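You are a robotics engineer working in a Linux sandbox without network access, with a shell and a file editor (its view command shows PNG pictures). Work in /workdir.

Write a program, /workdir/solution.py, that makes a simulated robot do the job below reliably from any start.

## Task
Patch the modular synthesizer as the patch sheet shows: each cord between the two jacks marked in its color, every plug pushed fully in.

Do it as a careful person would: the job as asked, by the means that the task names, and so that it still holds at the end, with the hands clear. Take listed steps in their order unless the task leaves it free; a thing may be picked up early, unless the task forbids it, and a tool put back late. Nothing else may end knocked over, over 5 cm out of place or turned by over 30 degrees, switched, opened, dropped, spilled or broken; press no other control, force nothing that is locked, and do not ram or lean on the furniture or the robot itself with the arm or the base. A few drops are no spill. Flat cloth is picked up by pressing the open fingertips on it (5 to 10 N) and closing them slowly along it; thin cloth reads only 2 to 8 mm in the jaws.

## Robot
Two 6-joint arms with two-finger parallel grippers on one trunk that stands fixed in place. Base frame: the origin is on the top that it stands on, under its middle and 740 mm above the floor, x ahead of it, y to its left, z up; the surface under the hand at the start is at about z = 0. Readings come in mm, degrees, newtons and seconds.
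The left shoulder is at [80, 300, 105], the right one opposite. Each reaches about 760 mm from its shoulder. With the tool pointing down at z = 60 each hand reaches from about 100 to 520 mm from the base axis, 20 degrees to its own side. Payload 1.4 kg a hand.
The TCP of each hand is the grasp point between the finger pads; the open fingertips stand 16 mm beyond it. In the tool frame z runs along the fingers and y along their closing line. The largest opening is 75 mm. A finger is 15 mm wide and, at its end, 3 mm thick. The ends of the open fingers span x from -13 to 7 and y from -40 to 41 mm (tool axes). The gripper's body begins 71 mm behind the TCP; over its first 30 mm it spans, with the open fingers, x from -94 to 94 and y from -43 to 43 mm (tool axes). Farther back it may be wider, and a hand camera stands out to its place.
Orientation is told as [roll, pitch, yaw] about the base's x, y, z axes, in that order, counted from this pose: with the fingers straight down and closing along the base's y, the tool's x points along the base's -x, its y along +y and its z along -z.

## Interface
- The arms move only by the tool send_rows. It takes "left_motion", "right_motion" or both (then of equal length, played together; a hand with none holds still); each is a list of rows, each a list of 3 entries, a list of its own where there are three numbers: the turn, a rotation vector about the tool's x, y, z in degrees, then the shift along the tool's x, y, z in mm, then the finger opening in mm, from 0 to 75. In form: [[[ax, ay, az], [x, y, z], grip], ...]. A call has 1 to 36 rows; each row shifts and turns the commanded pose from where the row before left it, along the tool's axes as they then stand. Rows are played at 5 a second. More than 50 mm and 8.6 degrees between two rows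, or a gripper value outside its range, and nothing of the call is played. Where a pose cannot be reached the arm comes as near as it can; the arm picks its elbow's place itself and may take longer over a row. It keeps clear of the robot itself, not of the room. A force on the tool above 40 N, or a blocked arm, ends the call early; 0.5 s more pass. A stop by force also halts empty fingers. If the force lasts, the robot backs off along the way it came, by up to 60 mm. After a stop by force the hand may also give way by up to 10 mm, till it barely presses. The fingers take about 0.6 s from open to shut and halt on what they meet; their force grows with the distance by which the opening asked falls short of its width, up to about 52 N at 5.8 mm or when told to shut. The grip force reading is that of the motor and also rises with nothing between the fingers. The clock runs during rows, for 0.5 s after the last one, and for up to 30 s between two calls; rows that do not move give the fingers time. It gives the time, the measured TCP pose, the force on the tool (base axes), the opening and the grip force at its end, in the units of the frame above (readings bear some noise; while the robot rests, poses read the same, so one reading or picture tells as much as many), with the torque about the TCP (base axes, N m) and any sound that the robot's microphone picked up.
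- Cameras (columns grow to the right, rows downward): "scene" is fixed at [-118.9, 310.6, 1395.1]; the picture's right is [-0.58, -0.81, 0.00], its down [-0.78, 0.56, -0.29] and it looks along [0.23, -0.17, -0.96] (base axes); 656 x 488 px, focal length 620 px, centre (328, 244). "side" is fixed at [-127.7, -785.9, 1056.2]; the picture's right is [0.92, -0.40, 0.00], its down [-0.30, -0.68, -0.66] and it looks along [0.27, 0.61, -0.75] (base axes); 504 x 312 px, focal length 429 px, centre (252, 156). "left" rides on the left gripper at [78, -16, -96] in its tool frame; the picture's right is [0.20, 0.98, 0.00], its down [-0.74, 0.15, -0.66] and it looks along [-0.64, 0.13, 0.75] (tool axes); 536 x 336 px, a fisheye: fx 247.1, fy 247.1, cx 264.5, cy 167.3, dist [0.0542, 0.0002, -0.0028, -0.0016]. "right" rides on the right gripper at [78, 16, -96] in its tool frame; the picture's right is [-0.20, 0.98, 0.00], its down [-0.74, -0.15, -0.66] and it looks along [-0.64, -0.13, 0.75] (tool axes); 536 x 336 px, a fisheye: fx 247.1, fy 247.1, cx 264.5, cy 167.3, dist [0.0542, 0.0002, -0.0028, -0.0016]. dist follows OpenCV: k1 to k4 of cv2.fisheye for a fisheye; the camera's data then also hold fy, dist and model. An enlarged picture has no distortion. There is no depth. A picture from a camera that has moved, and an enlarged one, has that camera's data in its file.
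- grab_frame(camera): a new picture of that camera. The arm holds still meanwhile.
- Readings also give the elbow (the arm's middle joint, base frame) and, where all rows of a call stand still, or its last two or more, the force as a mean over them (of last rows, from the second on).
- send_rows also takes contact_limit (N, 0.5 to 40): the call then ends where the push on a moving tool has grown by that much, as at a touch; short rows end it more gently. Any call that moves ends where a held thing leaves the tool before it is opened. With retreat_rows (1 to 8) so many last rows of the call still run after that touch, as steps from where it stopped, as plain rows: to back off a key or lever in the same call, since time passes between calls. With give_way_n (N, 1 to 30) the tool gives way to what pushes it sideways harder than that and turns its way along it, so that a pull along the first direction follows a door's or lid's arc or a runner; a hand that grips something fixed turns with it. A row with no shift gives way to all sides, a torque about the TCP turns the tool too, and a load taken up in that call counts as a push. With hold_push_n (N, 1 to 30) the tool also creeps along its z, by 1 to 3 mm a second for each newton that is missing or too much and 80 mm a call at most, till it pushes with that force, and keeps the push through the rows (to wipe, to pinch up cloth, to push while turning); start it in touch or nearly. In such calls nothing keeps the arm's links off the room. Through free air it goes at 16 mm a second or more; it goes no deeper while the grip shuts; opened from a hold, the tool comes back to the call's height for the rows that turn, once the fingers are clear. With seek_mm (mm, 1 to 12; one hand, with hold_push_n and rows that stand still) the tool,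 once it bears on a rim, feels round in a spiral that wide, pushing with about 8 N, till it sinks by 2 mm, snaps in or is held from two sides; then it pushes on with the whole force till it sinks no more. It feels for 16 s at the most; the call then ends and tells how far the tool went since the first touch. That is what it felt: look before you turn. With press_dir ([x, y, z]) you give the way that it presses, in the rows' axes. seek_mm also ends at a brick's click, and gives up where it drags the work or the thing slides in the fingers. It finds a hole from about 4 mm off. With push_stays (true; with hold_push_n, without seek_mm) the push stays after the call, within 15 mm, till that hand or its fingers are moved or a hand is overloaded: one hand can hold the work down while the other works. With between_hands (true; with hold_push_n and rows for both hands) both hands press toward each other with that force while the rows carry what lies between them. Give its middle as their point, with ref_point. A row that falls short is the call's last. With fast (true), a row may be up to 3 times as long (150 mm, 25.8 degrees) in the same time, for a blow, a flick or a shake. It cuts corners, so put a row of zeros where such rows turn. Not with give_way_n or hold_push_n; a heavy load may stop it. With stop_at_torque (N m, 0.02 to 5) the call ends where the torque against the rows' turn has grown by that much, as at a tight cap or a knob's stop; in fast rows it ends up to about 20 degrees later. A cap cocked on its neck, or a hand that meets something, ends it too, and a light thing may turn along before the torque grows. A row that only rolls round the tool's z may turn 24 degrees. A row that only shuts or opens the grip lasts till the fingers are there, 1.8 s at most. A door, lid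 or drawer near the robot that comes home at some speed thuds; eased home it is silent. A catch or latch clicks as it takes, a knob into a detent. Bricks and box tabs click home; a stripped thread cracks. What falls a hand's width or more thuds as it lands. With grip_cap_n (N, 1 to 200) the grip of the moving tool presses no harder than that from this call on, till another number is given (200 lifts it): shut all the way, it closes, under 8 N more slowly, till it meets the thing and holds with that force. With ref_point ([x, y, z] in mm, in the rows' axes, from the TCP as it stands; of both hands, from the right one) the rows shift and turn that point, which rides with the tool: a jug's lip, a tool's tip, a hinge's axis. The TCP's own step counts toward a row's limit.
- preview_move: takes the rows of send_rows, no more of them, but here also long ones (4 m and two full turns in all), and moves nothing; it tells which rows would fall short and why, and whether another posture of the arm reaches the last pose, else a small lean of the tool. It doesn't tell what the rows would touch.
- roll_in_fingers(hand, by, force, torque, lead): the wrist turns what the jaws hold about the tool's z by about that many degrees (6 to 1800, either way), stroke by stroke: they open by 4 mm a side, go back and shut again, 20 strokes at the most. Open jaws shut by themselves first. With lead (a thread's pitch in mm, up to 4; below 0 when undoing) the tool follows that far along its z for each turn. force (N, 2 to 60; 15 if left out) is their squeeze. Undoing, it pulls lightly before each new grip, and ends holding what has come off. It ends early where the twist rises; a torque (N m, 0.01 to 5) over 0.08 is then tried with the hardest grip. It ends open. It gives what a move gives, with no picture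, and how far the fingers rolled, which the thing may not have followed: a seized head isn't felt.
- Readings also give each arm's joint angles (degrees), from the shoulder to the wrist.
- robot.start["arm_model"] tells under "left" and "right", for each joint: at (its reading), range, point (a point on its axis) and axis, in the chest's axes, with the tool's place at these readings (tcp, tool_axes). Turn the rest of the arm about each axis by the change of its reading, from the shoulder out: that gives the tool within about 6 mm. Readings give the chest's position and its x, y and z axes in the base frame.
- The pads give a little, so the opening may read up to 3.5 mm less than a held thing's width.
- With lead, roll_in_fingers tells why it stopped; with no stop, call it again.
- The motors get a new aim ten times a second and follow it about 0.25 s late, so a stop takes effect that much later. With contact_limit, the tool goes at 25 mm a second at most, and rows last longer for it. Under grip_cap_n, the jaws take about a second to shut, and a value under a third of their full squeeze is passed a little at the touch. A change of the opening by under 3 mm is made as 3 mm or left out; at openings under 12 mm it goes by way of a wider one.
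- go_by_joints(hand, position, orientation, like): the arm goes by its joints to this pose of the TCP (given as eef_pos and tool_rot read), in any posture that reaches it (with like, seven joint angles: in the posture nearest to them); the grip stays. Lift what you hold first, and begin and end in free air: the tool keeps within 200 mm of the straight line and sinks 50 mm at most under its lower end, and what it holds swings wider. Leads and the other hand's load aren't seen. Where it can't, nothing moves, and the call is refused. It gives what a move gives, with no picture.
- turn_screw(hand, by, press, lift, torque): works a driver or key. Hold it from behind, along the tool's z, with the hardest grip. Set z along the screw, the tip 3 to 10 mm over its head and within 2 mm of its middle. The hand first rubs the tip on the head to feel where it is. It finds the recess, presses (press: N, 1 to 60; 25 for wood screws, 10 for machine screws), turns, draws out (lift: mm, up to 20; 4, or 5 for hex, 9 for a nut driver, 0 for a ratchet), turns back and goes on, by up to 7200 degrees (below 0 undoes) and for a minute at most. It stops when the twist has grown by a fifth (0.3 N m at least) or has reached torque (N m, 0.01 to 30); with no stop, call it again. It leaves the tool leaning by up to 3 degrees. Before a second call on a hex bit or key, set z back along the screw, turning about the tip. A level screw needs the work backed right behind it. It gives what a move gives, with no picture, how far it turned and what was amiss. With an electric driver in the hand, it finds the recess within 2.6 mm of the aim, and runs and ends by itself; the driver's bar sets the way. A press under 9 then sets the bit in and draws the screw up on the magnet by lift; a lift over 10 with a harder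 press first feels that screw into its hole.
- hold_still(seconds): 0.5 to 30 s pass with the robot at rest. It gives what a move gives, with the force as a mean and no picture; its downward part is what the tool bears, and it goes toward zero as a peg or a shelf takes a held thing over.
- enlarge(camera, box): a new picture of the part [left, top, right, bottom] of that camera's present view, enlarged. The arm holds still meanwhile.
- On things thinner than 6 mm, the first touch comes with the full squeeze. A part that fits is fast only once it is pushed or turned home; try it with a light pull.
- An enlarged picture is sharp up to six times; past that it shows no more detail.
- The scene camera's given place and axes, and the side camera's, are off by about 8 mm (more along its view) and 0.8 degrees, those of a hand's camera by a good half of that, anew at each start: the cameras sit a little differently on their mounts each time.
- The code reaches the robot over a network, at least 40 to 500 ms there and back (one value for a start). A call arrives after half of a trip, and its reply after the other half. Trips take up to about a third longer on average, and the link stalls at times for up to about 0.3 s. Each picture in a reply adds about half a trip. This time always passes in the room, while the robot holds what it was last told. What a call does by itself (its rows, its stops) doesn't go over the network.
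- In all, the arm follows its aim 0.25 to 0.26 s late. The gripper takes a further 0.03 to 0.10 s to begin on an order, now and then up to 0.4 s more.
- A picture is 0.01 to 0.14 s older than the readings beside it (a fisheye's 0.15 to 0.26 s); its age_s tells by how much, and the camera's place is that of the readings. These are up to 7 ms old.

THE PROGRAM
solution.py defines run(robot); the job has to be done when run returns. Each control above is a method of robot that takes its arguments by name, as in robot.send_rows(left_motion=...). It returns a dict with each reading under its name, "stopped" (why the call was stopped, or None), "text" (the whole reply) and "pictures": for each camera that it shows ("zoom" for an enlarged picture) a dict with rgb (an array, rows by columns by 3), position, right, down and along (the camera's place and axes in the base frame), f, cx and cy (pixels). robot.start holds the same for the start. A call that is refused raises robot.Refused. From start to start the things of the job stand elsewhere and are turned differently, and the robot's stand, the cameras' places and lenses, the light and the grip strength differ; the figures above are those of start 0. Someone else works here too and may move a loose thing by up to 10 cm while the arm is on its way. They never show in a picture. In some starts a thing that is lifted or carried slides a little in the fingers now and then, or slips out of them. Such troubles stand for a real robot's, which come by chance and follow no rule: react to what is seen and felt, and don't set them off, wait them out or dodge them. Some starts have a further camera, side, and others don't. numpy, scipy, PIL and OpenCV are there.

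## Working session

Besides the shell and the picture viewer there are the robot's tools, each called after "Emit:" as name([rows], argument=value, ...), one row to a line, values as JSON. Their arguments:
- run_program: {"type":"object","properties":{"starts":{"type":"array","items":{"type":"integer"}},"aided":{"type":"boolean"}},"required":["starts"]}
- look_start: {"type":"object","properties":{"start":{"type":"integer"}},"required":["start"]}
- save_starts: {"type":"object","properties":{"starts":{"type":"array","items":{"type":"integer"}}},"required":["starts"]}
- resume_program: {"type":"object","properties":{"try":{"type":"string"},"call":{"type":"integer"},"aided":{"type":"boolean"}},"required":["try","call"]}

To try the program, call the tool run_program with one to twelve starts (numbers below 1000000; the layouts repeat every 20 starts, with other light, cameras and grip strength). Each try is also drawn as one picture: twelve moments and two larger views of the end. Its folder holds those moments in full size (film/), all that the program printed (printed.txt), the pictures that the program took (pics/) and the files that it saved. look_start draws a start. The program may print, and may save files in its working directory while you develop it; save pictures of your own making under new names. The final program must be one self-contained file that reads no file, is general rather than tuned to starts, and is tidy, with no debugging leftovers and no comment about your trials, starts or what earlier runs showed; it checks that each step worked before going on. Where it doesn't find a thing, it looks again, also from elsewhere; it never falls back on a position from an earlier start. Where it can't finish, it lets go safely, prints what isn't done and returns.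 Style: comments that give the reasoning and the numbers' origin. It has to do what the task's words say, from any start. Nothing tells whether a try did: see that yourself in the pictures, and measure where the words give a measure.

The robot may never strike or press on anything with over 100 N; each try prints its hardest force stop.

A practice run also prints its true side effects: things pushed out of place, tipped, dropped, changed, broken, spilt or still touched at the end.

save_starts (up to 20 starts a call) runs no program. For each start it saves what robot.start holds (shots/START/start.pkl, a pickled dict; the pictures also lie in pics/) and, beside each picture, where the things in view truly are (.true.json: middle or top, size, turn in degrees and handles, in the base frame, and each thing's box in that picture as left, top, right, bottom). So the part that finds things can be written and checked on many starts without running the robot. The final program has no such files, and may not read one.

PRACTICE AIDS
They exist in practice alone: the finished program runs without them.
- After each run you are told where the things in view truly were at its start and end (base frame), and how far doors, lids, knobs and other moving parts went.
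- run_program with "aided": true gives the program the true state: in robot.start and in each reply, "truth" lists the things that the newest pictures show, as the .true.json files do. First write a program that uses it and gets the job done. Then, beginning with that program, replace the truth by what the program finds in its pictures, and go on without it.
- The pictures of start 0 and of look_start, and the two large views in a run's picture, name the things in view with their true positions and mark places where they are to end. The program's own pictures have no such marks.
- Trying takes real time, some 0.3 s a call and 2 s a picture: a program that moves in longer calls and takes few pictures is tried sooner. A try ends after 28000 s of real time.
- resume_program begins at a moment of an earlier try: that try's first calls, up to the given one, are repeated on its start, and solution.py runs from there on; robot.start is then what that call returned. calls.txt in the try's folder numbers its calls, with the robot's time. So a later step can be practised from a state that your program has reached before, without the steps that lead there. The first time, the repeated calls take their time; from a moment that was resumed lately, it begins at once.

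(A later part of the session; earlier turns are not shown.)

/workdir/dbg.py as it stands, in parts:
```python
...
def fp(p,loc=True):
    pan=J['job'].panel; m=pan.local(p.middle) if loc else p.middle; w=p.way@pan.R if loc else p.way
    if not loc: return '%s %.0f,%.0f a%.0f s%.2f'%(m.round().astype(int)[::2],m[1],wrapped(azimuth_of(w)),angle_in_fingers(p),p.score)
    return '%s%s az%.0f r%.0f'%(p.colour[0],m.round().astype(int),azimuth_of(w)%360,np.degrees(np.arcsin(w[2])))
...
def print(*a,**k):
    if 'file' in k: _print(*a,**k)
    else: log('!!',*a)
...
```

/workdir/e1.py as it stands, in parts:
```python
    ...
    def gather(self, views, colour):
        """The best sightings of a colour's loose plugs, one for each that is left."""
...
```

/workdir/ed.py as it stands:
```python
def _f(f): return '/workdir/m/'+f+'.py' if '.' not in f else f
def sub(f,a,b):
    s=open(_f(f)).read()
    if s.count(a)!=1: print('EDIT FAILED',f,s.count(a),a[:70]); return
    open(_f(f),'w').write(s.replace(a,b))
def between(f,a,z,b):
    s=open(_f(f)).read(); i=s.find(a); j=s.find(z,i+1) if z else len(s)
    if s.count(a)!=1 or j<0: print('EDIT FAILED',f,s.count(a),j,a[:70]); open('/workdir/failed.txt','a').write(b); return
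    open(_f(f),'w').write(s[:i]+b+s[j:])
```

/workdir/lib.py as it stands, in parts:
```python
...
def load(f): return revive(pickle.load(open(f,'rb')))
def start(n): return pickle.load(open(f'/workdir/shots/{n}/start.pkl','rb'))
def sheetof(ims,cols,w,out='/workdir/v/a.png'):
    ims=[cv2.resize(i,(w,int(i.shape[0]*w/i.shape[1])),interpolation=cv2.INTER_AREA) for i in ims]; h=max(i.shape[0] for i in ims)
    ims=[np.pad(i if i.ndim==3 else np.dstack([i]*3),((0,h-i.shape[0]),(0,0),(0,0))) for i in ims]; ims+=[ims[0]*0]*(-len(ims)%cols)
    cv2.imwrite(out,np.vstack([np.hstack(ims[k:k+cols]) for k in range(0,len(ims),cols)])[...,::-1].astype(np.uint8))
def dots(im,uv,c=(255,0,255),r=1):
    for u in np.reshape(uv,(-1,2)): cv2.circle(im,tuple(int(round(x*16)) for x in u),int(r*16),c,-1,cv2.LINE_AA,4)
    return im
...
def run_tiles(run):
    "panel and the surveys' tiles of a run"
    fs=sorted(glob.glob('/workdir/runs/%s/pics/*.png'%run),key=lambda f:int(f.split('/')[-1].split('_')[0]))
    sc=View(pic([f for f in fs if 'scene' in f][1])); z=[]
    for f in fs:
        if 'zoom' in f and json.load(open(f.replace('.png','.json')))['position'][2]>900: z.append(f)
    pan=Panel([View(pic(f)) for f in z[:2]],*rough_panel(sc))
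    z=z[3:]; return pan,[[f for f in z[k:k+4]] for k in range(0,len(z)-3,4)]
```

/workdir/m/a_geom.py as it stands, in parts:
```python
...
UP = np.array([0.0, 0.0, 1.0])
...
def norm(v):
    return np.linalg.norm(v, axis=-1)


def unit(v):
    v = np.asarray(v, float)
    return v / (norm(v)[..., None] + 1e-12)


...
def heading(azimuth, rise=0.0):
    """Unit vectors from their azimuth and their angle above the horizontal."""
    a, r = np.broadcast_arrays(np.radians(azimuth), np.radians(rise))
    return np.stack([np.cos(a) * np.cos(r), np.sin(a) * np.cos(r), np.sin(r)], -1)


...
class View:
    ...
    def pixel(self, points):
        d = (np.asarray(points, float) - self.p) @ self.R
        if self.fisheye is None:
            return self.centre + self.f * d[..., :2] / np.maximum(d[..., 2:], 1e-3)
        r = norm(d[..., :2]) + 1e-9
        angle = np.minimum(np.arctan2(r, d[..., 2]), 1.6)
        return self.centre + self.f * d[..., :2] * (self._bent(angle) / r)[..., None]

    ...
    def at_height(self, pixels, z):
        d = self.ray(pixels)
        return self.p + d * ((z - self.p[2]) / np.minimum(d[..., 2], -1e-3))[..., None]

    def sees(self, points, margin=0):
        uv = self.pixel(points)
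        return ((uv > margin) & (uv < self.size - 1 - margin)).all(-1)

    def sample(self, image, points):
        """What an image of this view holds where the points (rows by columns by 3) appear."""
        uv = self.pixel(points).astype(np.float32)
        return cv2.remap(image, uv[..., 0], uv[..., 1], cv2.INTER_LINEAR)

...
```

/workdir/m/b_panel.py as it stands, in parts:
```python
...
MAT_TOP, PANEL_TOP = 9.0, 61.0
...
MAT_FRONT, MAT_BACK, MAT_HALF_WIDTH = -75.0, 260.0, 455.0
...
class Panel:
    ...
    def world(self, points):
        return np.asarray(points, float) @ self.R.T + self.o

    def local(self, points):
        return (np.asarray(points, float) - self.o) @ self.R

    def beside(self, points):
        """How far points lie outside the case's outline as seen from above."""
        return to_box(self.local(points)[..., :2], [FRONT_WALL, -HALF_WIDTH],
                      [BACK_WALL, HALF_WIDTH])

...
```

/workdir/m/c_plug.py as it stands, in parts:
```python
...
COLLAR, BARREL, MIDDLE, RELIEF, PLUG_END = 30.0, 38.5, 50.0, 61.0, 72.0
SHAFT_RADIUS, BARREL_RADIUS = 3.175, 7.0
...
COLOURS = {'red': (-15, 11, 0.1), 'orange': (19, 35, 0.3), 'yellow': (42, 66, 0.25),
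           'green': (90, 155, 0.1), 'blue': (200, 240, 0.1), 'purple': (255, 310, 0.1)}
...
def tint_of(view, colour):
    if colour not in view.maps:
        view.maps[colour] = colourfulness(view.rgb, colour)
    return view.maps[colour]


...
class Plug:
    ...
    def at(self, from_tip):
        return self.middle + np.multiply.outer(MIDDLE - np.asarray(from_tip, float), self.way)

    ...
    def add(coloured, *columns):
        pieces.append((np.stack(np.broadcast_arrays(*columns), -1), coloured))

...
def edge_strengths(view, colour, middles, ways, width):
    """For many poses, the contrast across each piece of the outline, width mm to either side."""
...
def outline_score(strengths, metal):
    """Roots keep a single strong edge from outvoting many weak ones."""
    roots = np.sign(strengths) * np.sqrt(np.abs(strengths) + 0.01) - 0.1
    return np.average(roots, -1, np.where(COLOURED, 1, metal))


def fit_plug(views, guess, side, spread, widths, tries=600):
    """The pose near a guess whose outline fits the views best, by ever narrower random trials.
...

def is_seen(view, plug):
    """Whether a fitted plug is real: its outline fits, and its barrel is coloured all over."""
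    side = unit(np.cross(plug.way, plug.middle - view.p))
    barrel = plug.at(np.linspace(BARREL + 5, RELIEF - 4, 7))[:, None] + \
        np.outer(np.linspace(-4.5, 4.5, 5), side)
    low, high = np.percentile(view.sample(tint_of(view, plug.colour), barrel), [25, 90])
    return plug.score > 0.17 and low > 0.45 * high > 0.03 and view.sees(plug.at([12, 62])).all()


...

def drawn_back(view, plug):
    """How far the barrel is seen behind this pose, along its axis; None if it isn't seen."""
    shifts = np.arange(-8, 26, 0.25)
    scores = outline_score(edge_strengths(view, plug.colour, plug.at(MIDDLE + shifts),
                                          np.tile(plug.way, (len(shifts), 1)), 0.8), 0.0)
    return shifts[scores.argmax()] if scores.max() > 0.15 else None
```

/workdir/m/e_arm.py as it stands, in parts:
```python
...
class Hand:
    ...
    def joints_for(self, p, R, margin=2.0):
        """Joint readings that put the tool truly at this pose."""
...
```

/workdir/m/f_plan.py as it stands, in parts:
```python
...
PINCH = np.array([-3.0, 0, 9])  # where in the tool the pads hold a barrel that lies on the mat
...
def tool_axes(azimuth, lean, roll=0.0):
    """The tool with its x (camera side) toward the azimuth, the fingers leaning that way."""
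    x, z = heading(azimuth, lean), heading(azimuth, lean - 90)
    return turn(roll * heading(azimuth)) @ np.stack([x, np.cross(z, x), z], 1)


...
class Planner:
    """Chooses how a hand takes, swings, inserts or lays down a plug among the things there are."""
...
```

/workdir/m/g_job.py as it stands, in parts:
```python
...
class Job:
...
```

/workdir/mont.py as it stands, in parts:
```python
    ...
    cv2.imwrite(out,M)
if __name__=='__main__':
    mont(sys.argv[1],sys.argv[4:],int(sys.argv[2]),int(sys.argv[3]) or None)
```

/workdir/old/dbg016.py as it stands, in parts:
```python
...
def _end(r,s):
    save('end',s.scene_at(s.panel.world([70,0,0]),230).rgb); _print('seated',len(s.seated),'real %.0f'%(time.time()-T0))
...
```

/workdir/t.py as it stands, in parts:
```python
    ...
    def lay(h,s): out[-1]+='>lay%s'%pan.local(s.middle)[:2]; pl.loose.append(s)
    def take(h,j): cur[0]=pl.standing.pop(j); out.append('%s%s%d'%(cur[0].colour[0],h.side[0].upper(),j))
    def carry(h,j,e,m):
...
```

View /workdir/v/a.png

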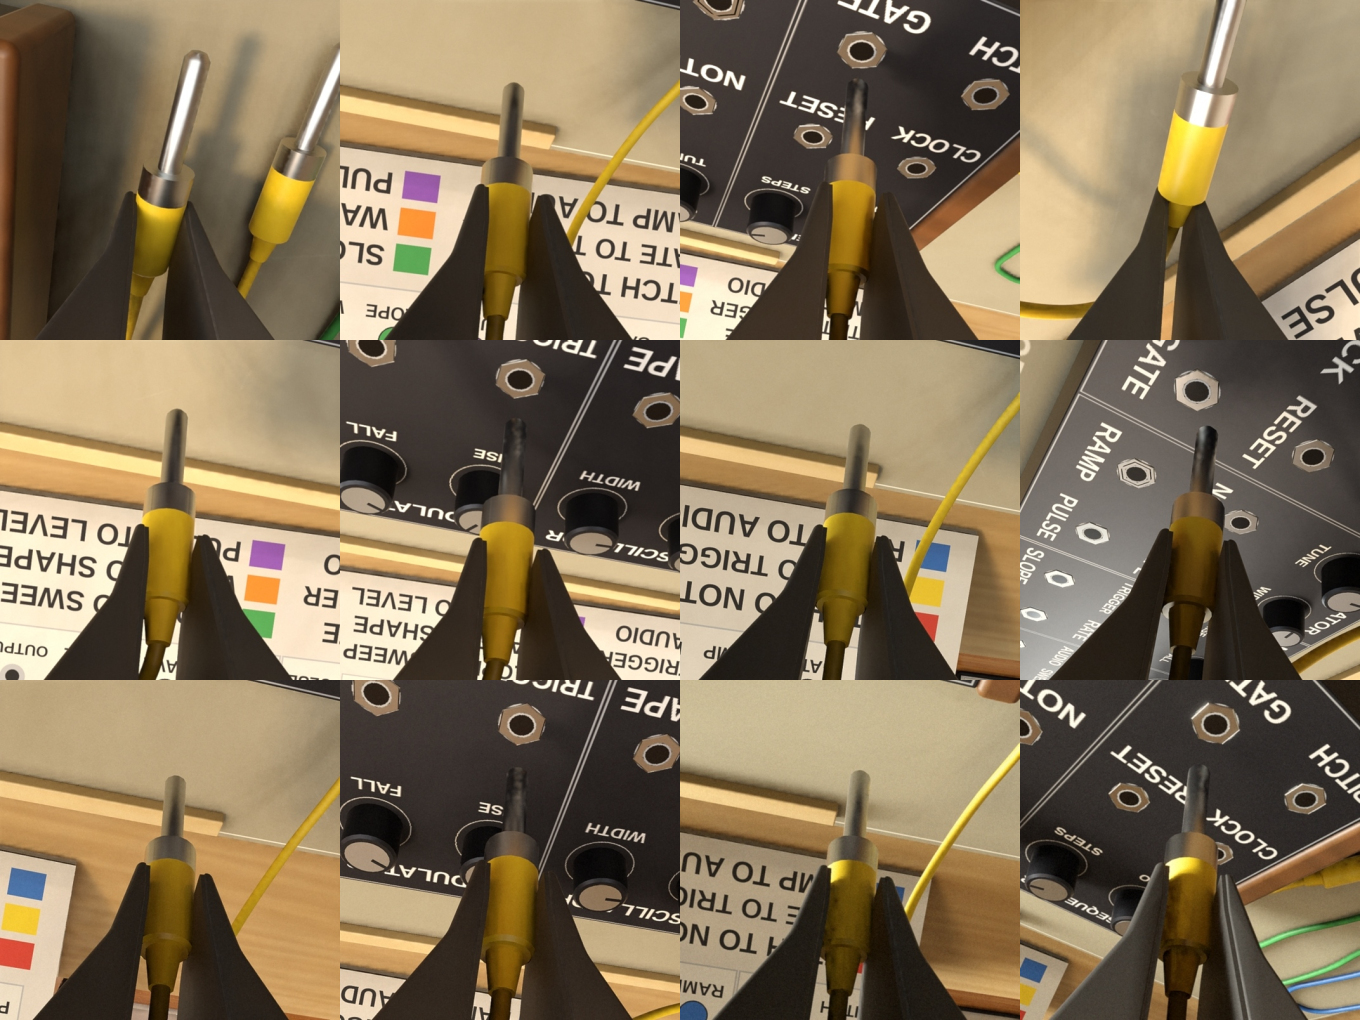

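```bash
cd /workdir; for r in 016_start0 016_start155 016_start22 016_start88 019_start202 019_start205 019_start208 019_start211 019_start217; do echo "== $r"; grep -a "held\|swung" runs/$r/log.txt | sed -e 's/  */ /g; s/\[ /[/g; s/^ *[0-9]* //; s/held [0-9]* //' | cut -c1-40| tr '\n' '|' | cut -c1-900; echo; done
```

```text
== 016_start0
swung l p[147.2 120.7 78.7] f[0.2 0.1 -1|swung l p[147.8 -0.3 80.8] f[-3.1 2.6 -1|swung r p[146.2 -160. 79.7] f[-2. -2.1 -|swung r p[147.1 -80.6 77.5] f[-2.9 -3.8 |swung r p[146.9 -79.8 77. ] f[-1.6 -3.7 |swung l p[146.7 157.1 78.9] f[-3.1 0.5 -|swung l p[146.7 159.3 78.9] f[-0.6 0.2 -|swung r p[147.6 -80.9 77.3] f[-3.3 -3. -|swung r p[147.7 -160.4 81.3] f[-0.9 -1.6|swung r p[147.3 -159.1 81.9] f[-3.2 -1.4|swung r p[147.4 -157.7 81.1] f[-3. -2.2 |swung l p[146.9 161.8 77.4] f[-2.9 -0.6 |swung l p[147.3 157.9 82.1] f[-2.8 0.7 -|swung l p[149. 158.8 82.6] f[-2.1 0.2 -1|swung l p[147.5 157.6 80.8] f[-2.6 0.6 -|

== 016_start155
swung l p[146.6 119.9 84.4] f[-0.7 0.1 -|swung l p[148. -0.8 77.9] f[-0.2 1.1 -2.|swung l p[147.5 0. 78.6] f[-2.8 0.7 -1.1|swung l p[146.7 -160.3 79.4] f[-2.7 2.1 |swung l p[149. 0.1 83.1] f[-2.3 0.1 -1.2|swung l p[146.9 -160.2 83.7] f[-4. 2.2 -|swung l p[149.2 -160.4 93.8] f[-2. 3.2 -|swung l p[149.2 -160.9 79.2] f[-2.3 2.4 |swung l p[146.3 159.3 78.9] f[-0.1 0.3 -|swung l p[148.3 159.5 82.3] f[-3.4 -0.5 |swung l p[146.8 160.5 87.4] f[-2. -0.2 -|swung l p[147.6 160.6 78.4] f[-2.6 -0.9 |swung l p[148. 159.2 85.7] f[-3.2 -0.1 -|swung l p[147.6 157.9 79.5] f[-3. -0.3 -|swung l p[148.6 158.7 81.4] f[1.2 0.5 -1|

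== 016_start22
swung l p[148. 119.6 81.1] f[-2.1 -0.7 -|swung l p[156.1 118.9 100.8] f[-1.8 -0.4|swung r p[147.5 -160.2 78.5] f[-1.8 -2.8|swung r p[148.4 -159.5 78.3] f[-1.4 -1.9|!! Trying again: the left arm was stoppe|swung l p[148.3 160.7 80. ] f[-2.7 0. -1|swung l p[148.4 160.6 85.2] f[-1.6 -0.4 |swung l p[146.9 159.4 87.5] f[-2. -0.5 -|!! Trying again: the left arm was stoppe|swung l p[147.2 -160. 76.1] f[-2. 2.9 -1|swung l p[147.3 159.3 77.6] f[-3.4 0.4 -|swung l p[148.4 -160.3 80.5] f[-1.4 3.7 |swung l p[147.9 -159.2 81.9] f[-2.3 3. -|swung l p[146.7 159.8 74.5] f[0.1 0.3 -1|

== 016_start88
swung r p[147.8 -158.5 81.8] f[-2.3 -2.6|swung r p[147.5 -159.7 77.5] f[-3. -3.7 |swung l p[148.2 0.5 80.5] f[-2.1 2. -1.5|swung l p[147.3 -0.3 81.2] f[-2.7 0.5 -2|swung l p[148.1 -0.3 81.2] f[-1.9 1.7 -2|swung l p[147.9 161.3 77.4] f[-2.6 -0.8 |swung l p[148.1 157.7 73.1] f[-2.8 -0.4 |swung l p[147.2 160.1 77.1] f[-1.8 1.3 -|swung l p[146.4 -159.1 82.4] f[-2.8 2.9 |swung l p[147.4 159.8 79.9] f[-0.7 -0.9 |swung l p[148.1 157.9 81.9] f[0.1 -0.1 -|swung l p[145.6 -159.6 74.2] f[-4.8 2.8 |

== 019_start202
[0 10] -1,0 a2 s0.34 1|[-4 14] -1,2 a70 s0.24 11|swung 6 w13.5 lag18 y130|[-3 13] -0,1 a70 s0.29 0|[-2 8] -0,-1 a15 s0.32 1|TEXT ['stopped in row 2 (left hand): the|!! Trying again: the left arm stopped (s|[-5 16] -0,-0 a16 s0.27 1|[-3 10] -0,-1 a15 s0.30 1|[-10 17] 0,1 a59 s0.25 11|swung 10 w13.3 lag35 y-10|[-11 19] 1,-2 a58 s0.25 1|[-2 11] 0,-1 a1 s0.29 1|[-7 17] 0,1 a64 s0.24 11|swung 7 w13.3 lag18 y-169|[-8 20] -0,-1 a59 s0.29 1|[-4 9] 0,-1 a12 s0.28 1|[-8 11] -0,0 a63 s0.20 11|swung 8 w13.5 lag25 y-171|[-10 12] -1,1 a61 s0.19 0|[-7 9] -0,-1 a15 s0.28 1|[-7 7] -0,1 a74 s0.22 11|swung 8 w13.5 lag38 y168|[-6 7] -0,-0 a54 s0.23 1|[-7 8] -0,-1 a73 s0.25 11|CRASH File "solution.py",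 line 1735, in |

== 019_start205
[-3 11] 0,0 a14 s0.31 1|[-7 17] 1,0 a73 s0.22 11|swung 7 w13.3 lag30 y111|[-8 17] 0,-1 a76 s0.25 1|[-2 7] 0,2 a14 s0.31 1|[-7 10] 0,2 a75 s0.20 11|swung 8 w13.4 lag27 y91|[-7 11] -0,-4 a59 s0.27 1|[-4 11] -0,1 a7 s0.26 1|[-7 14] 0,-0 a66 s0.23 11|swung 7 w13.2 lag23 y-169|[-10 17] -1,0 a60 s0.23 0|[-4 9] -0,-2 a13 s0.28 1|[-8 13] 0,-3 a69 s0.19 11|swung 8 w13.3 lag26 y-110|[-11 15] -0,-1 a67 s0.21 0|[-4 10] 0,0 a15 s0.30 1|[-5 8] -0,7 a82 s0.17 00|[-4 10] 0,-1 a14 s0.31 1|[-5 9] -1,5 a73 s0.21 11|swung 9 w13.2 lag31 y-168|[-6 10] 0,-2 a71 s0.29 1|[-5 12] -2,2 a32 s0.20 11|CRASH File "solution.py", line 1735, in |

== 019_start208
[-3 11] 1,1 a3 s0.32 1|[-6 14] 1,1 a68 s0.21 11|swung 8 w13.4 lag25 y150|[-6 16] 1,1 a41 s0.21 0|[-5 10] 1,0 a9 s0.27 1|TEXT ['stopped in row 2 (left hand): the|!! Trying again: the left arm stopped (s|[-6 10] 0,1 a14 s0.28 1|TEXT ['stopped in row 1 (left hand): the|!! Trying again: the left arm stopped (s|[-4 9] 0,0 a9 s0.28 1|[-6 9] 2,20 a86 s0.17 00|[-7 9] 2,0 a30 s0.24 1|[-6 10] 1,0 a-10 s0.21 10|swung 3 w13.4 lag26 y169|[-8 11] 2,-4 a74 s0.18 11|swung 6 w13.4 lag14 y169|[-10 13] 1,-2 a73 s0.24 1|[-5 14] 1,-0 a2 s0.25 1|[-5 11] 1,0 a2 s0.25 1|TEXT ['stopped in row 1 (left hand): the|!! Trying again: the left arm stopped (s|[0 8] 0,-1 a21 s0.25 1|TEXT ['stopped in row 2 (left hand): the|!! Trying again: the left arm stopped (s|[-3 7] 0,0 a15 s0.30 1|TEXT ['stopped in row 2 (left hand): the|!! Trying again: the left arm stopped (s|[-7 16] -1,2 a5 s0.26 1|[-7 15] -1,1 a14 s0.26 1|[-7 11

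== 019_start211
[-2 9] 0,-0 a0 s0.28 1|[-6 14] 0,1 a69 s0.23 11|swung 7 w13.1 lag15 y130|[-7 15] 0,-5 a44 s0.26 0|[-5 13] 0,1 a69 s0.23 11|swung 3 w13.1 lag6 y130|[-7 15] 1,-4 a45 s0.25 1|[-2 7] 1,1 a14 s0.28 1|TEXT ['stopped in row 2 (left hand): the|!! Trying again: the left arm stopped (s|[2 14] 2,7 a34 s0.19 0|[2 16] 0,4 a34 s0.19 0|[-2 10] 1,0 a13 s0.26 1|[-8 14] 0,2 a75 s0.20 11|swung 8 w13.1 lag26 y-170|[-8 16] 0,2 a75 s0.27 1|[-5 8] 1,0 a11 s0.24 1|[-10 10] 0,1 a69 s0.19 11|swung 8 w13.3 lag35 y10|[-10 11] -1,1 a68 s0.22 1|[-5 11] 0,-0 a13 s0.25 1|[-8 12] -0,3 a70 s0.19 11|swung 8 w13.3 lag18 y169|[-6 10] -1,-3 a50 s0.22 1|[-7 12] -0,3 a70 s0.19 11|CRASH File "solution.py", line 1735, in |

== 019_start217
[-3 11] 0,0 a8 s0.30 1|[-6 12] -1,1 a65 s0.24 11|swung 8 w13.2 lag24 y109|[-9 18] -1,-1 a42 s0.23 0|[-3 7] 0,0 a10 s0.30 1|TEXT ['stopped in row 2 (left hand): the|!! Trying again: the left arm stopped (s|[-10 10] 0,0 a5 s0.23 1|[15 18] 1,2 a14 s0.23 1|[1 11] 0,1 a15 s0.31 1|[-5 18] 1,1 a64 s0.25 11|swung 9 w13.4 lag28 y-9|[-7 21] 0,1 a63 s0.26 1|[-5 13] -1,-0 a3 s0.28 1|[-6 12] -1,-0 a70 s0.22 11|swung 7 w13.2 lag26 y-171|[-8 14] -1,2 a69 s0.22 1|[-3 6] -1,1 a-4 s0.23 1|[-6 5] -0,-0 a27 s0.26 11|swung 13 w13.4 lag38 y-71|[-10 8] -1,1 a65 s0.18 00|[-2 11] -1,-0 a14 s0.26 1|[-6 13] 0,-3 a70 s0.17 00|[-4 8] -1,-0 a21 s0.24 1|[-10 12] 0,-3 a67 s0.17 00|[-4 10] 0,0 a14 s0.22 1|[-18 -2] 0,-3 a61 s0.11 00|[-5 9] 0,0 a16 s0.27 1|TEXT ['stopped in row 2 (left hand): the|!! Trying again: the left arm stopped (s|[-7 13] 0,-0 a2 s0.20 1|[-10 11] -1,3 a73 s0.19 00|[-4 10] -0,-0 a14 s0.28 1|[-7 4] 0,
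```

```bash
cd /workdir; cat > t3.py <<'E'
from lib import *
class R:
    class Refused(Exception): pass
    def go_by_joints(s,**k): raise s.Refused()
    def preview_move(s,**k): return dict(text='')
r=R(); r.start=start(0); job=Job(r); L,Rr=job.hands
print(L.chain.range.T)
for x in (200,215,250,285,330,400):
    row=[]
    for y in (-360,-200,-100,0,100,200,300,400,500,600,660):
        best=[]
        for h in job.hands:
            ok=[]
            for lean in range(-10,41,2):
                Rm=tool_axes(180,lean)
                try: h.joints_for(np.array([x,y,16.])-Rm@PINCH,Rm,3); ok.append(lean)
                except Unreachable: pass
            best.append(max(ok,default=-99))
        row.append('%3d/%3d'%tuple(best))
    print(x,*row)
E
python3 t3.py
```

```text
[[-148.  -88.   28.  -88.    2. -118.]
 [ 173.  118.  175.   88.  178.  118.]]
200 -99/ 40 -99/ 40  24/ 40  40/ 40  40/ 24  40/-99  40/-99  40/-99  40/-99  40/-99  32/-99
215 -99/ 40 -99/ 40  20/ 40  36/ 36  40/ 20  40/-99  40/-99  40/-99  40/-99  36/-99  28/-99
250 -99/ 40 -99/ 40  14/ 38  30/ 30  38/ 14  40/-99  40/-99  40/-99  38/-99  30/-99  22/-99
285 -99/ 36 -99/ 34   6/ 32  24/ 24  32/  6  34/-99  36/-99  34/-99  32/-99  24/-99  14/-99
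330 -99/ 28 -99/ 28  -2/ 24  16/ 16  24/ -2  28/-99  28/-99  28/-99  24/-99  16/-99   6/-99
400 -99/ 18 -99/ 18 -99/ 12   4/  4  12/-99  18/-99  18/-99  18/-99  12/-99   4/-99  -8/-99
```

```bash
cd /workdir; head -5 runs/019_start208/calls.txt | cut -c1-200; for r in 208 217 202 211; do for n in $(grep -n "left the tool" runs/019_start$r/calls.txt | cut -d: -f1); do echo "== $r $n"; sed -n "$((n-6)),$((n))p" runs/019_start$r/calls.txt | cut -c1-110; done; done | head -70; grep -a -v '^ *$' runs/019_start208/printed.txt | tail -5 | cut -c1-300
```

```text
1 0.9 s go_by_joints
2 1.8 s go_by_joints
3 7.7 s send_rows
4 14.0 s send_rows
5 14.2 s grab_frame
```

```bash
cd /workdir; for r in 208 217 202 211; do for t in $(grep -a "TEXT.*left the tool" runs/019_start$r/log.txt | awk '{print $1}'); do echo "== $r $t: $(awk -v t=$t '$2>t-16 && $2<t+1.5 {printf "%s:%s%s ", $1,$2,substr($4,1,1)}' runs/019_start$r/calls.txt)"; done; done; grep -a -B3 "TEXT" runs/019_start208/log.txt | cut -c1-170 | head -24
```

```text
== 208 384: 176:368.5s 177:370.6s 178:372.1s 179:373.6s 180:374.9s 181:376.3s 182:377.6s 183:378.9s 184:380.3s 185:381.6s 186:383.5s 187:385.0s 
== 208 475: 220:460.3s 221:461.8s 222:463.4s 223:464.9s 224:466.2s 225:467.5s 226:468.8s 227:470.1s 228:471.9s 229:473.2s 230:474.6s 231:476.2s 
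== 208 800: 393:785.5s 394:787.0s 395:788.5s 396:790.0s 397:791.3s 398:793.1s 399:794.4s 400:795.7s 401:797.0s 402:798.3s 403:799.6s 404:800.4s 
== 208 884: 435:868.6s 436:870.8s 437:872.3s 438:873.7s 439:875.0s 440:876.4s 441:877.6s 442:878.9s 443:880.2s 444:881.5s 445:882.8s 446:884.0s 
== 208 964: 475:948.1s 476:950.2s 477:951.7s 478:953.2s 479:954.7s 480:956.0s 481:957.2s 482:958.7s 483:960.0s 484:961.3s 485:962.6s 486:964.4s 
== 208 2098: 1067:2082.3s 1068:2084.6s 1069:2086.1s 1070:2087.6s 1071:2089.1s 1072:2090.3s 1073:2091.6s 1074:2092.9s 1075:2094.2s 1076:2095.5s 1077:2097.5s 
== 217 494: 215:479.2s 216:480.9s 217:482.6s 218:484.1s 219:485.6s 220:487.1s 221:488.5s 222:490.0s 223:491.5s 224:492.9s 225:494.4s 
== 217 1411: 670:1397.0s 671:1398.6s 672:1400.3s 673:1401.9s 674:1403.4s 675:1404.9s 676:1406.4s 677:1407.8s 678:1409.3s 679:1410.8s 
== 217 1718: 818:1703.3s 819:1705.0s 820:1706.7s 821:1708.1s 822:1709.6s 823:1711.0s 824:1712.5s 825:1714.0s 826:1715.4s 827:1716.9s 828:1718.3s 
== 202 265: 146:249.6s 147:251.1s 148:252.5s 149:253.9s 150:255.1s 151:256.3s 152:257.5s 153:258.8s 154:260.0s 155:261.2s 156:262.4s 157:263.8s 158:265.0s 159:266.4s 
== 211 336: 164:320.3s 165:321.8s 166:323.5s 167:325.0s 168:326.3s 169:327.7s 170:329.0s 171:330.4s 172:331.9s 173:333.2s 174:334.5s 175:336.3s 
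 349      fit 20 y[ 45 250 -42] az156 r-11 s0.37 [1]
 359      held 21 [-5 10] 1,0 a9 s0.27 1
 362  picked l p[ 44.2 253.5  -8.9] f[ 0.7 -0.8 -1.9] w12.5
 384 TEXT ['stopped in row 2 (left hand): the held thing left the tool; the commanded pose is now the measured one']
--
 432      fit 25 y[225  -6 -44] az87 r-3 s0.35 [1]
 445      held 26 [-6 10] 0,1 a14 s0.28 1
 449  picked l p[224.2  -4.4  -5.9] f[-1.9  0.5 -1.2] w12.8
 475 TEXT ['stopped in row 1 (left hand): the held thing left the tool; the commanded pose is now the measured one']
--
 762      held 44 [-5 14] 1,-0 a2 s0.25 1
 774      held 45 [-5 11] 1,0 a2 s0.25 1
 777  picked l p[ 62.7 287.3 -13.2] f[ 0.6  0.4 -1.3] w12.5
 800 TEXT ['stopped in row 1 (left hand): the held thing left the tool; the commanded pose is now the measured one']
--
 844      fit 49 g[225 -60 -40] az63 r-10 s0.30 [1]
 858      held 50 [0 8] 0,-1 a21 s0.25 1
 862  picked l p[224.1 -59.4  -5.1] f[-0.2 -1.1 -1.4] w12.5
 884 TEXT ['stopped in row 2 (left hand): the held thing left the tool; the commanded pose is now the measured one']
--
 929      fit 54 g[192 -41 -40] az87 r-10 s0.31 [1]
 938      held 55 [-3  7] 0,0 a15 s0.30 1
 942  picked l p[193.6 -40.1  -5.9] f[ 1.4 -0.4 -0.8] w12.5
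 964 TEXT ['stopped in row 2 (left hand): the held thing left the tool; the commanded pose is now the measured one']
```

```bash
cd /workdir; ls runs/016_start0/film | tr '\n' ' '; python3 - <<'E'
import cv2,glob,numpy as np
ims=[cv2.imread(sorted(glob.glob('runs/%s/d*_end.jpg'%r))[-1]) for r in ('016_start0','016_start88','016_start155','019_start205')]
print(ims[0].shape)
cv2.imwrite('v/a.png',np.vstack([np.hstack(ims[:2]),np.hstack(ims[2:])]))
E
```

```text
00_0s.png 01_53s.png 02_142s.png 03_226s.png 04_353s.png 05_552s.png 06_853s.png 07_1055s.png 08_1301s.png 09_1605s.png 10_2192s.png 11_2441s.png (488, 656, 3)
```

View /workdir/v/a.png

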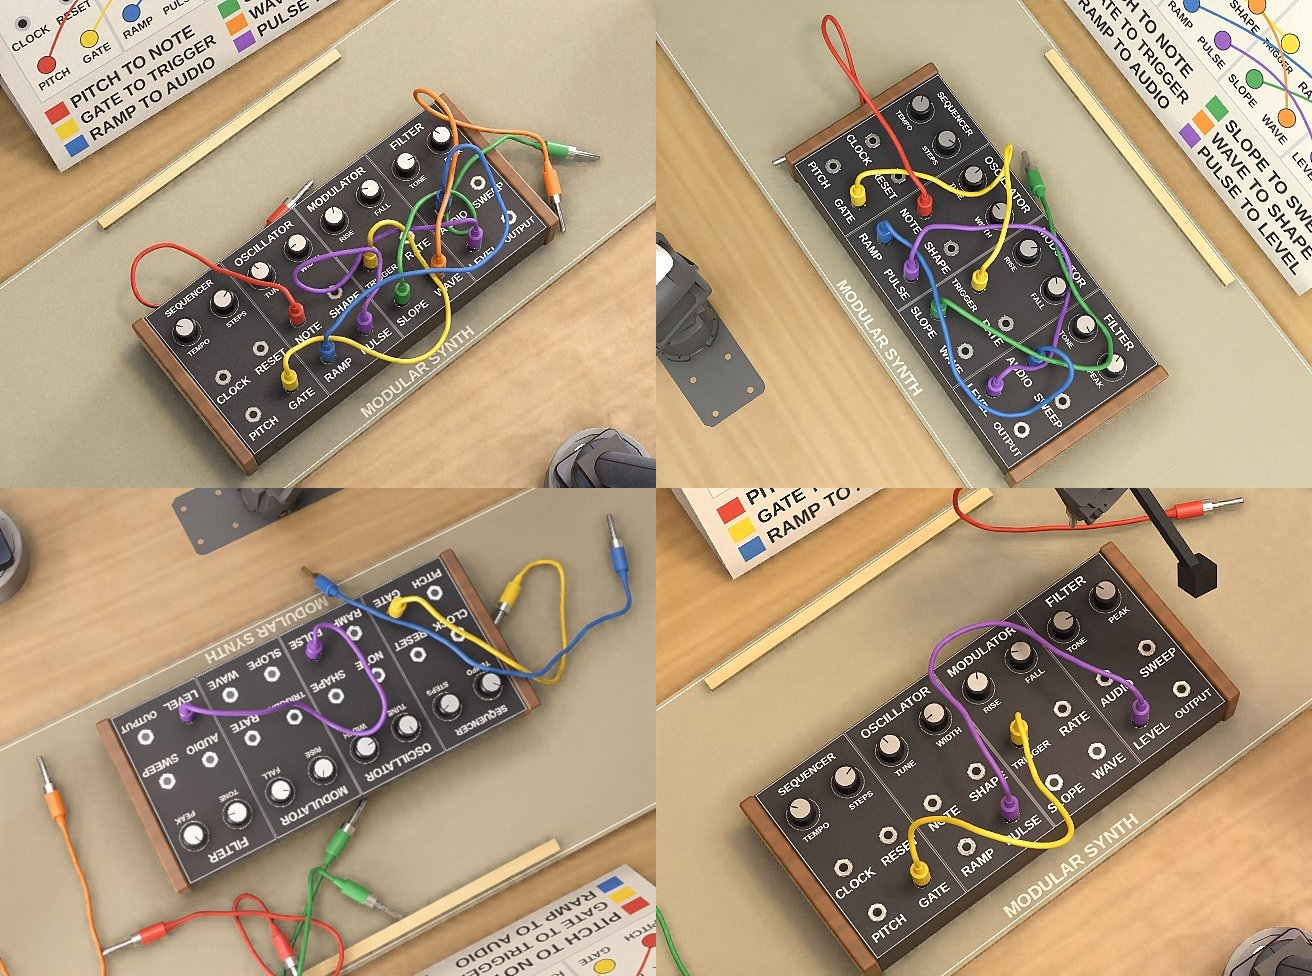

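```bash
cd /workdir; cat > ev.py <<'E'
# offline check of the lying-plug detector against truth:  ev.py RUNGLOB [step] [show]
from lib import *
import os
def truths(d):
    T={}
    for tl in d['truth'] or []:
        for t in tl:
            if t['name'].endswith('plug'): T[(t['name'].split()[0],tuple(t['centre']))]=t
    return [(c,np.array(p),t) for (c,p),t in T.items()]
def cases(pattern,step=1):
    for run in sorted(glob.glob('/workdir/runs/'+pattern)):
        fs=sorted(glob.glob(run+'/k*_survey.pkl'))
        if not fs: continue
        d=load(fs[0]); T=truths(d)
        if not T: continue
        A=[];B=[]
        for p in d['loose']:
            c=[q for k,q,t in T if k==p.colour and norm((q-p.at(36))[:2])<35]
            if c: A.append(min(c,key=lambda q:norm(q-p.at(36)))); B.append(p.at(36))
        A,B=np.array(A)[:,:2],np.array(B)[:,:2]; off=np.median(B-A,0); ok=norm(B-A-off)<12
        a,b=(A[ok]@[1,1j]),(B[ok]@[1,1j]); k=np.vdot(a-a.mean(),b-b.mean()); k/=abs(k)
        last=None
        for f in fs[::step]:
            d=load(f); T=[]
            for c,q,t in truths(d):
                z=(q[0]+1j*q[1]-a.mean())*k+b.mean(); T.append((c,np.array([z.real,z.imag,q[2]]),t))
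            key=sorted((c,tuple((q/6).round())) for c,q,t in T)
            if key!=last: yield f,d,T
            last=key
if __name__=='__main__':
    miss=[];fp=[];n=0;t0=time.time();ns=0;errs=[];good=[];seen=set()
    for f,d,T in cases(sys.argv[1],int(sys.argv[2]) if len(sys.argv)>2 else 1):
        job=object.__new__(Job); job.panel=d['panel']; job.plan=Planner(d['panel'],[],None); job.plan.standing=d['standing']; job.empty_places=[]; ns+=1
        for c in COLOURS:
            if c=='purple': continue
            tr=[(q,t) for k,q,t in T if k==c and not(t.get('tilt',0)<20 and 55<q[2]<95)]
            key=(f.split('/')[-2],c,str(sorted(tuple((q/8).round()) for q,t in tr)))
            if key in seen: continue
            seen.add(key)
            found=job.gather(d['views'],c)
            def crop(q,ps,txt):
                v=max(d['views'],key=lambda v:-norm(v.pixel(q)-v.size/2)); im=v.rgb.copy()
                for p in ps: dots(im,v.pixel(p.at([0,30,72])),r=1)
                u=v.pixel(q).astype(int); im=np.pad(im,((200,200),(200,200),(0,0)))[u[1]+140:u[1]+260,u[0]+140:u[0]+260]
                im=cv2.resize(im,(200,200),interpolation=cv2.INTER_CUBIC); cv2.putText(im,txt,(2,12),0,.4,(0,255,255),1); return im
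            tag=f.split('start')[1][:-11]+c[0]
            for q,t in tr:
                n+=1; m=[p for p in found if norm((p.at(36)-q)[:2])<13]
                if not m: miss.append(crop(q,found,'M %s z%d t%d'%(tag,q[2],t.get('tilt',0))))
                else: good.append(m[0].score); errs.append(norm(m[0].at(36)-q))
            for p in found:
                if not any(norm((p.at(36)-q)[:2])<13 for q,t in tr): fp.append(crop(p.at(36),[p],'F %s %.2f'%(tag,p.score)))
    print(ns,'surveys',n,'plugs; missed',len(miss),'false',len(fp),'score pct',np.percentile(good,[0,5,25,50]).round(2).tolist(),'err',np.percentile(errs,[50,90,100]),'%.0fs'%(time.time()-t0))
    if miss+fp: sheetof((miss[:21]+fp[:14]),7,190)
E
python3 ev.py '019_*'
```

```text
72 surveys 173 plugs; missed 6 false 5 score pct [0.21, 0.26, 0.3, 0.32] err [ 1.8  4.2 22.5] 162s
```

View /workdir/v/a.png

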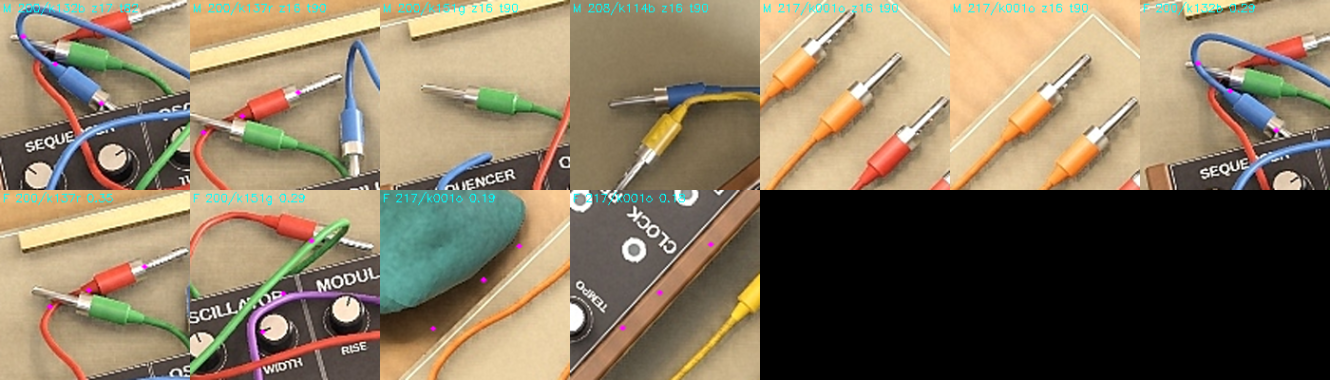

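```bash
cd /workdir; cat > e1.py <<'E'
from ed import *
between('c_plug','def is_seen(','def drawn_back(','''def colouring(view, colour, middles, ways):
    """For many poses, how well the colour fills the barrel and stops at the metal.

    It is about 1 for a plug, and near 0 for a cord, a wooden edge or a plug taken the wrong way.
    """
    sides = unit(np.cross(ways, middles - view.p))

    def tints(start, end, half_width):
        places = np.array([(MIDDLE - along, across) for along in np.linspace(start, end, 6)
                           for across in np.linspace(-half_width, half_width, 5)])
        return view.sample(tint_of(view, colour),
                           middles[:, None] + places @ np.stack([ways, sides], 1))

    low, high = np.percentile(tints(BARREL + 5, RELIEF - 4, 4.5), [25, 90], 1)
    metal = np.c_[tints(8, COLLAR - 4, 1.5), tints(COLLAR, BARREL - 6, 4)].mean(1)
    return (low - 2 * metal) / (high + 0.02)


def is_seen(view, plug):
    """Whether a fitted plug is real: its outline fits, and its colour is in the right place."""
    filled = colouring(view, plug.colour, plug.middle[None], plug.way[None])[0]
    return plug.score > 0.17 and filled > 0.25 and view.sees(plug.at([12, 62])).all()


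def lying_plugs(view, colour, panel):
    """Plugs of a colour that lie in a view of the mat, however they are turned."""
    per_mm = view.f / norm(view.at_height(view.size / 2, MAT_TOP) - view.p)
    # A barrel is a spot of colour that is wider than the cord and narrower than the table.
    disc = cv2.getStructuringElement(cv2.MORPH_ELLIPSE, (int(3 * per_mm) * 2 + 1,) * 2)
    spots = cv2.morphologyEx(tint_of(view, colour), cv2.MORPH_OPEN, disc)
    spots = cv2.GaussianBlur(spots, (0, 0), 4 * per_mm)
    spots -= cv2.GaussianBlur(spots, (0, 0), 12 * per_mm)
    peaks = np.argwhere((spots == cv2.dilate(spots, disc, iterations=3)) & (spots > 0.01))
    ways, guesses = np.tile(heading(np.arange(0, 360, 10)), (3, 1)), []
    for row, column in peaks:
        on_top, on_mat = (view.at_height([column, row], z + BARREL_RADIUS)
                          for z in (PANEL_TOP, MAT_TOP))
        if panel.local(on_mat)[0] > MAT_BACK + 30:  # the sheet has coloured spots too
            continue
        # Near the case's edge a spot may be on top of it or down beside it.
        inside = -panel.beside(on_top)
        for spot in [on_top] * int(inside > -2) + [on_mat] * int(inside < 8):
            middles = spot + np.repeat([-2, 2, 6], 36)[:, None] * ways
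            scores = outline_score(edge_strengths(view, colour, middles, ways, 2.5), 0.7) \\
                + 0.15 * colouring(view, colour, middles, ways)
            best = scores.argmax()
            guesses += [Plug(colour, middles[best], ways[best], scores[best])]
    found = [fit_plug([view], guess, np.cross(UP, guess.way), [3, 2, 1, 10, 10], (2, 1), 150)
             for guess in sorted(guesses, key=lambda plug: -plug.score)[:5] if guess.score > 0.15]
    return [plug for plug in found if is_seen(view, plug)]


''')
E
python3 e1.py; python3 ev.py '019_*'
```

```text
72 surveys 173 plugs; missed 9 false 8 score pct [0.24, 0.27, 0.3, 0.32] err [ 1.9  3.7 22.1] 108s
```

View /workdir/v/a.png

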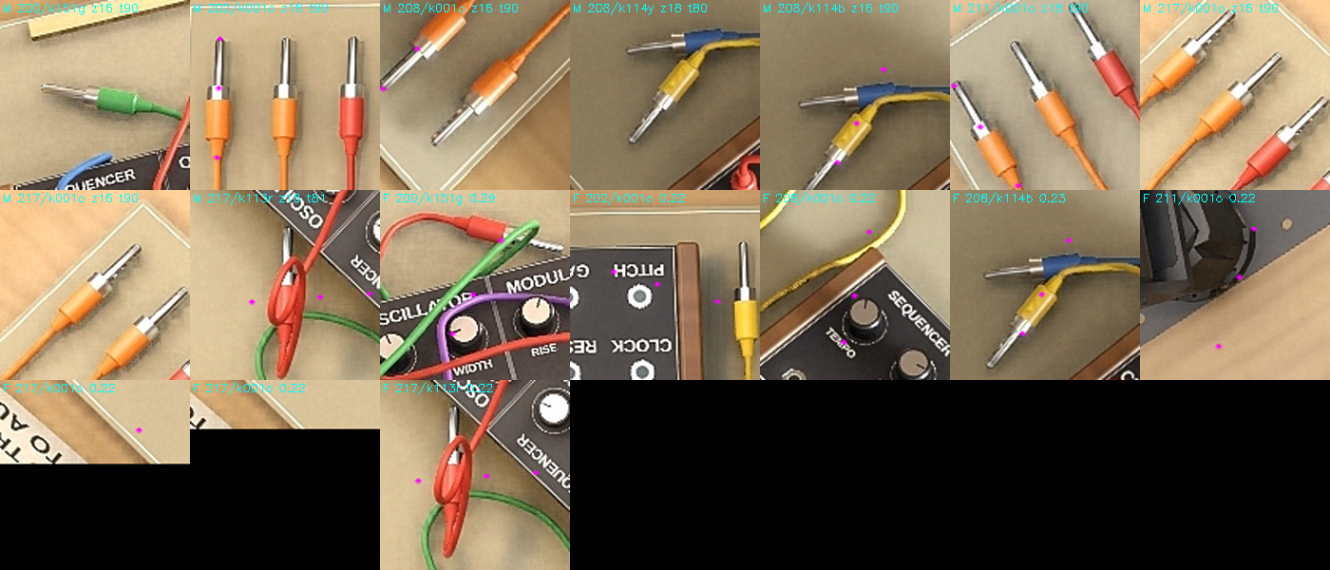

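```bash
cd /workdir; cat > t4.py <<'E'
from ev import *
for pat,k,c in (('019_start217',0,'orange'),('019_start202',0,'orange'),('019_start208',0,'orange'),('019_start211',0,'orange')):
    f,d,T=next(cases(pat))
    for col,q,t in T:
        if col!=c: continue
        v=max(d['views'],key=lambda v:-norm(v.pixel(q)-v.size/2)); w=heading(t['yaw']-90)
        g=Plug(c,q-14*w,w); p=fit_plug([v],g,np.cross(UP,w),[3,2,1,10,10],(2,1),150)
        hsv=cv2.cvtColor(v.sample(v.rgb,p.at([46,50,54,20,34])[None]).astype(np.float32),cv2.COLOR_RGB2HSV)[0]
        print(pat,'%.2f %.2f'%(p.score,colouring(v,c,p.middle[None],p.way[None])[0]),(hsv*[1,100,1]).round().astype(int).tolist())
    pan=d['panel']
    for pt in ([60,185,4],[60,-185,4],[-120,-200,-61]):
        q=pan.world(pt); v=max(d['views'],key=lambda v:-norm(v.pixel(q)-v.size/2)); print('   ',(cv2.cvtColor(v.sample(v.rgb,q[None,None]).astype(np.float32),cv2.COLOR_RGB2HSV)[0,0]*[1,100,1]).round(),end='')
    print()
E
python3 t4.py
```

```text
019_start217 0.28 0.31 [[32, 53, 255], [33, 55, 253], [32, 57, 255], [45, 2, 255], [300, 0, 255]]
019_start217 0.27 0.27 [[34, 53, 253], [32, 56, 255], [32, 58, 254], [60, 2, 254], [30, 1, 255]]
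    [ 24.  44. 186.]    [ 26.  40. 229.]    [ 33.  37. 254.]
019_start202 0.31 0.51 [[29, 58, 255], [30, 59, 255], [29, 59, 255], [60, 1, 255], [72, 2, 255]]
019_start202 0.34 0.53 [[29, 58, 255], [30, 60, 255], [30, 62, 255], [60, 2, 255], [72, 2, 255]]
    [ 24.  47. 159.]    [ 24.  39. 208.]    [ 31.  38. 229.]
019_start208 0.26 0.17 [[27, 69, 248], [25, 72, 250], [27, 73, 250], [39, 8, 213], [44, 16, 234]]
019_start208 0.25 0.24 [[27, 74, 243], [27, 73, 248], [25, 76, 237], [34, 9, 229], [40, 16, 250]]
    [ 27.  62. 143.]    [ 26.  54. 172.]    [ 34.  42. 217.]
019_start211 0.29 0.43 [[28, 51, 255], [27, 50, 254], [28, 53, 255], [60, 1, 255], [43, 3, 254]]
019_start211 0.30 0.41 [[27, 51, 255], [29, 53, 255], [27, 51, 255], [40, 1, 255], [180, 1, 254]]
    [ 25.  41. 143.]    [ 21.  33. 184.]    [ 33.  32. 220.]
```

```bash
cd /workdir; cat > e1.py <<'E'
from ed import *
sub('c_plug',"""    It is about 1 for a plug, and near 0 for a cord, a wooden edge or a plug taken the wrong way.
""","""    A plug gets up to 0.5, while a cord, a wooden edge or a plug taken the wrong way gets 0 or less.
""")
sub('c_plug',"""    low, high = np.percentile(tints(BARREL + 5, RELIEF - 4, 4.5), [25, 90], 1)
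    metal = np.c_[tints(8, COLLAR - 4, 1.5), tints(COLLAR, BARREL - 6, 4)].mean(1)
    return (low - 2 * metal) / (high + 0.02)
""","""    low, high = np.percentile(tints(BARREL + 4, RELIEF - 3, 4.5), [25, 75], 1)
    metal = np.median(np.c_[tints(10, COLLAR - 4, 1.5), tints(COLLAR, BARREL - 6, 4)], 1)
    return np.minimum((low - 2 * metal) / (high + 0.02), 0.5)
""")
sub('c_plug',"filled > 0.25","filled > 0.15")
sub('c_plug',"[:5] if guess.score > 0.15]","[:8] if guess.score > 0.17]")
sub('c_plug',"return [plug for plug in found if is_seen(view, plug)]","return [plug for plug in found if plug.score > 0.22 and is_seen(view, plug)]")
E
python3 e1.py; python3 ev.py '019_*'
```

```text
72 surveys 173 plugs; missed 7 false 5 score pct [0.24, 0.27, 0.3, 0.32] err [ 1.9  3.7 22.1] 126s
```

View /workdir/v/a.png

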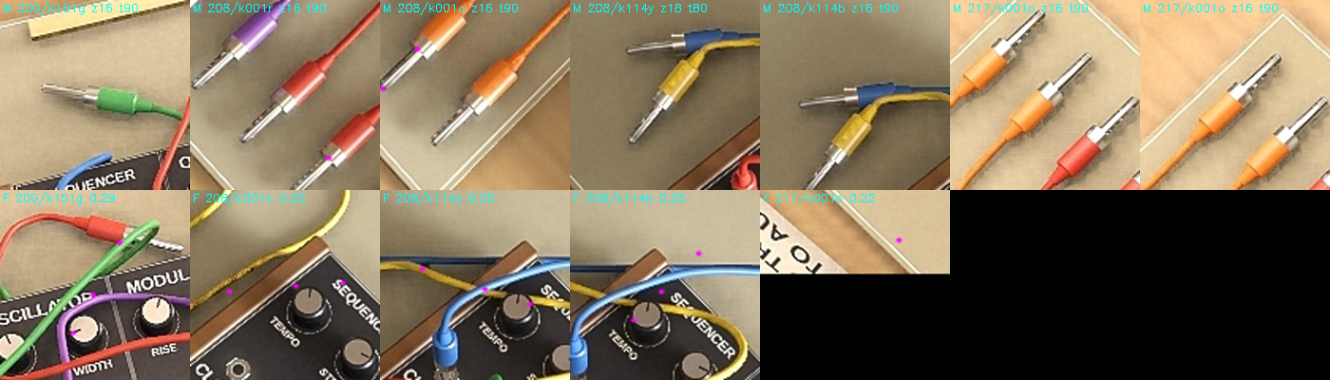

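```bash
cd /workdir; cat > t4.py <<'E'
from ev import *
ims=[]
for pat,k,c in (('019_start217',1,'orange'),('019_start208',1,'orange'),('019_start208',1,'red'),('019_start208',114,'yellow')):
    f,d,T=next(x for x in cases(pat) if 'k%03d'%k in x[0])
    for col,q,t in T:
        if col!=c or t['tilt']<30: continue
        v=max(d['views'],key=lambda v:-norm(v.pixel(q)-v.size/2)); w=heading(t['yaw']-90)
        g=Plug(c,q-14*w,w); p=fit_plug([v],g,np.cross(UP,w),[3,2,1,10,10],(2,1),150)
        print(pat,c,'%.2f %.2f'%(p.score,colouring(v,c,p.middle[None],p.way[None])[0]),[(round(x.score,2),round(norm(x.middle-p.middle))) for x in lying_plugs(v,c,d['panel'])])
    u=v.pixel(q).astype(int); cr=lambda im:cv2.resize(im[u[1]-50:u[1]+50,u[0]-50:u[0]+50],(300,300),interpolation=cv2.INTER_NEAREST)
    ims+=[cr(v.rgb),cr((tint_of(v,c)*400).clip(0,255))]
sheetof(ims,4,300)
E
python3 t4.py
```

```text
019_start217 orange 0.28 0.36 []
019_start217 orange 0.27 0.29 []
019_start208 orange 0.26 0.19 [(np.float64(0.25), 4)]
019_start208 orange 0.25 0.26 [(np.float64(0.25), 44)]
019_start208 red 0.35 0.50 [(np.float64(0.34), 40)]
019_start208 red 0.34 0.50 [(np.float64(0.34), 0)]
019_start208 yellow 0.13 -20.00 [(np.float64(0.25), 146)]Traceback (most recent call last):
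  File "/workdir/t4.py", line 11, in <module>
    ims+=[cr(v.rgb),cr((tint_of(v,c)*400).clip(0,255))]
          ~~^^^^^^^
  File "/workdir/t4.py", line 10, in <lambda>
    u=v.pixel(q).astype(int); cr=lambda im:cv2.resize(im[u[1]-50:u[1]+50,u[0]-50:u[0]+50],(300,300),interpolation=cv2.INTER_NEAREST)
                                           ~~~~~~~~~~^^^^^^^^^^^^^^^^^^^^^^^^^^^^^^^^^^^^^^^^^^^^^^^^^^^^^^^^^^^^^^^^^^^^^^^^^^^^^^^
cv2.error: OpenCV(4.12.0) /io/opencv/modules/imgproc/src/resize.cpp:4208: error: (-215:Assertion failed) !ssize.empty() in function 'resize'
```

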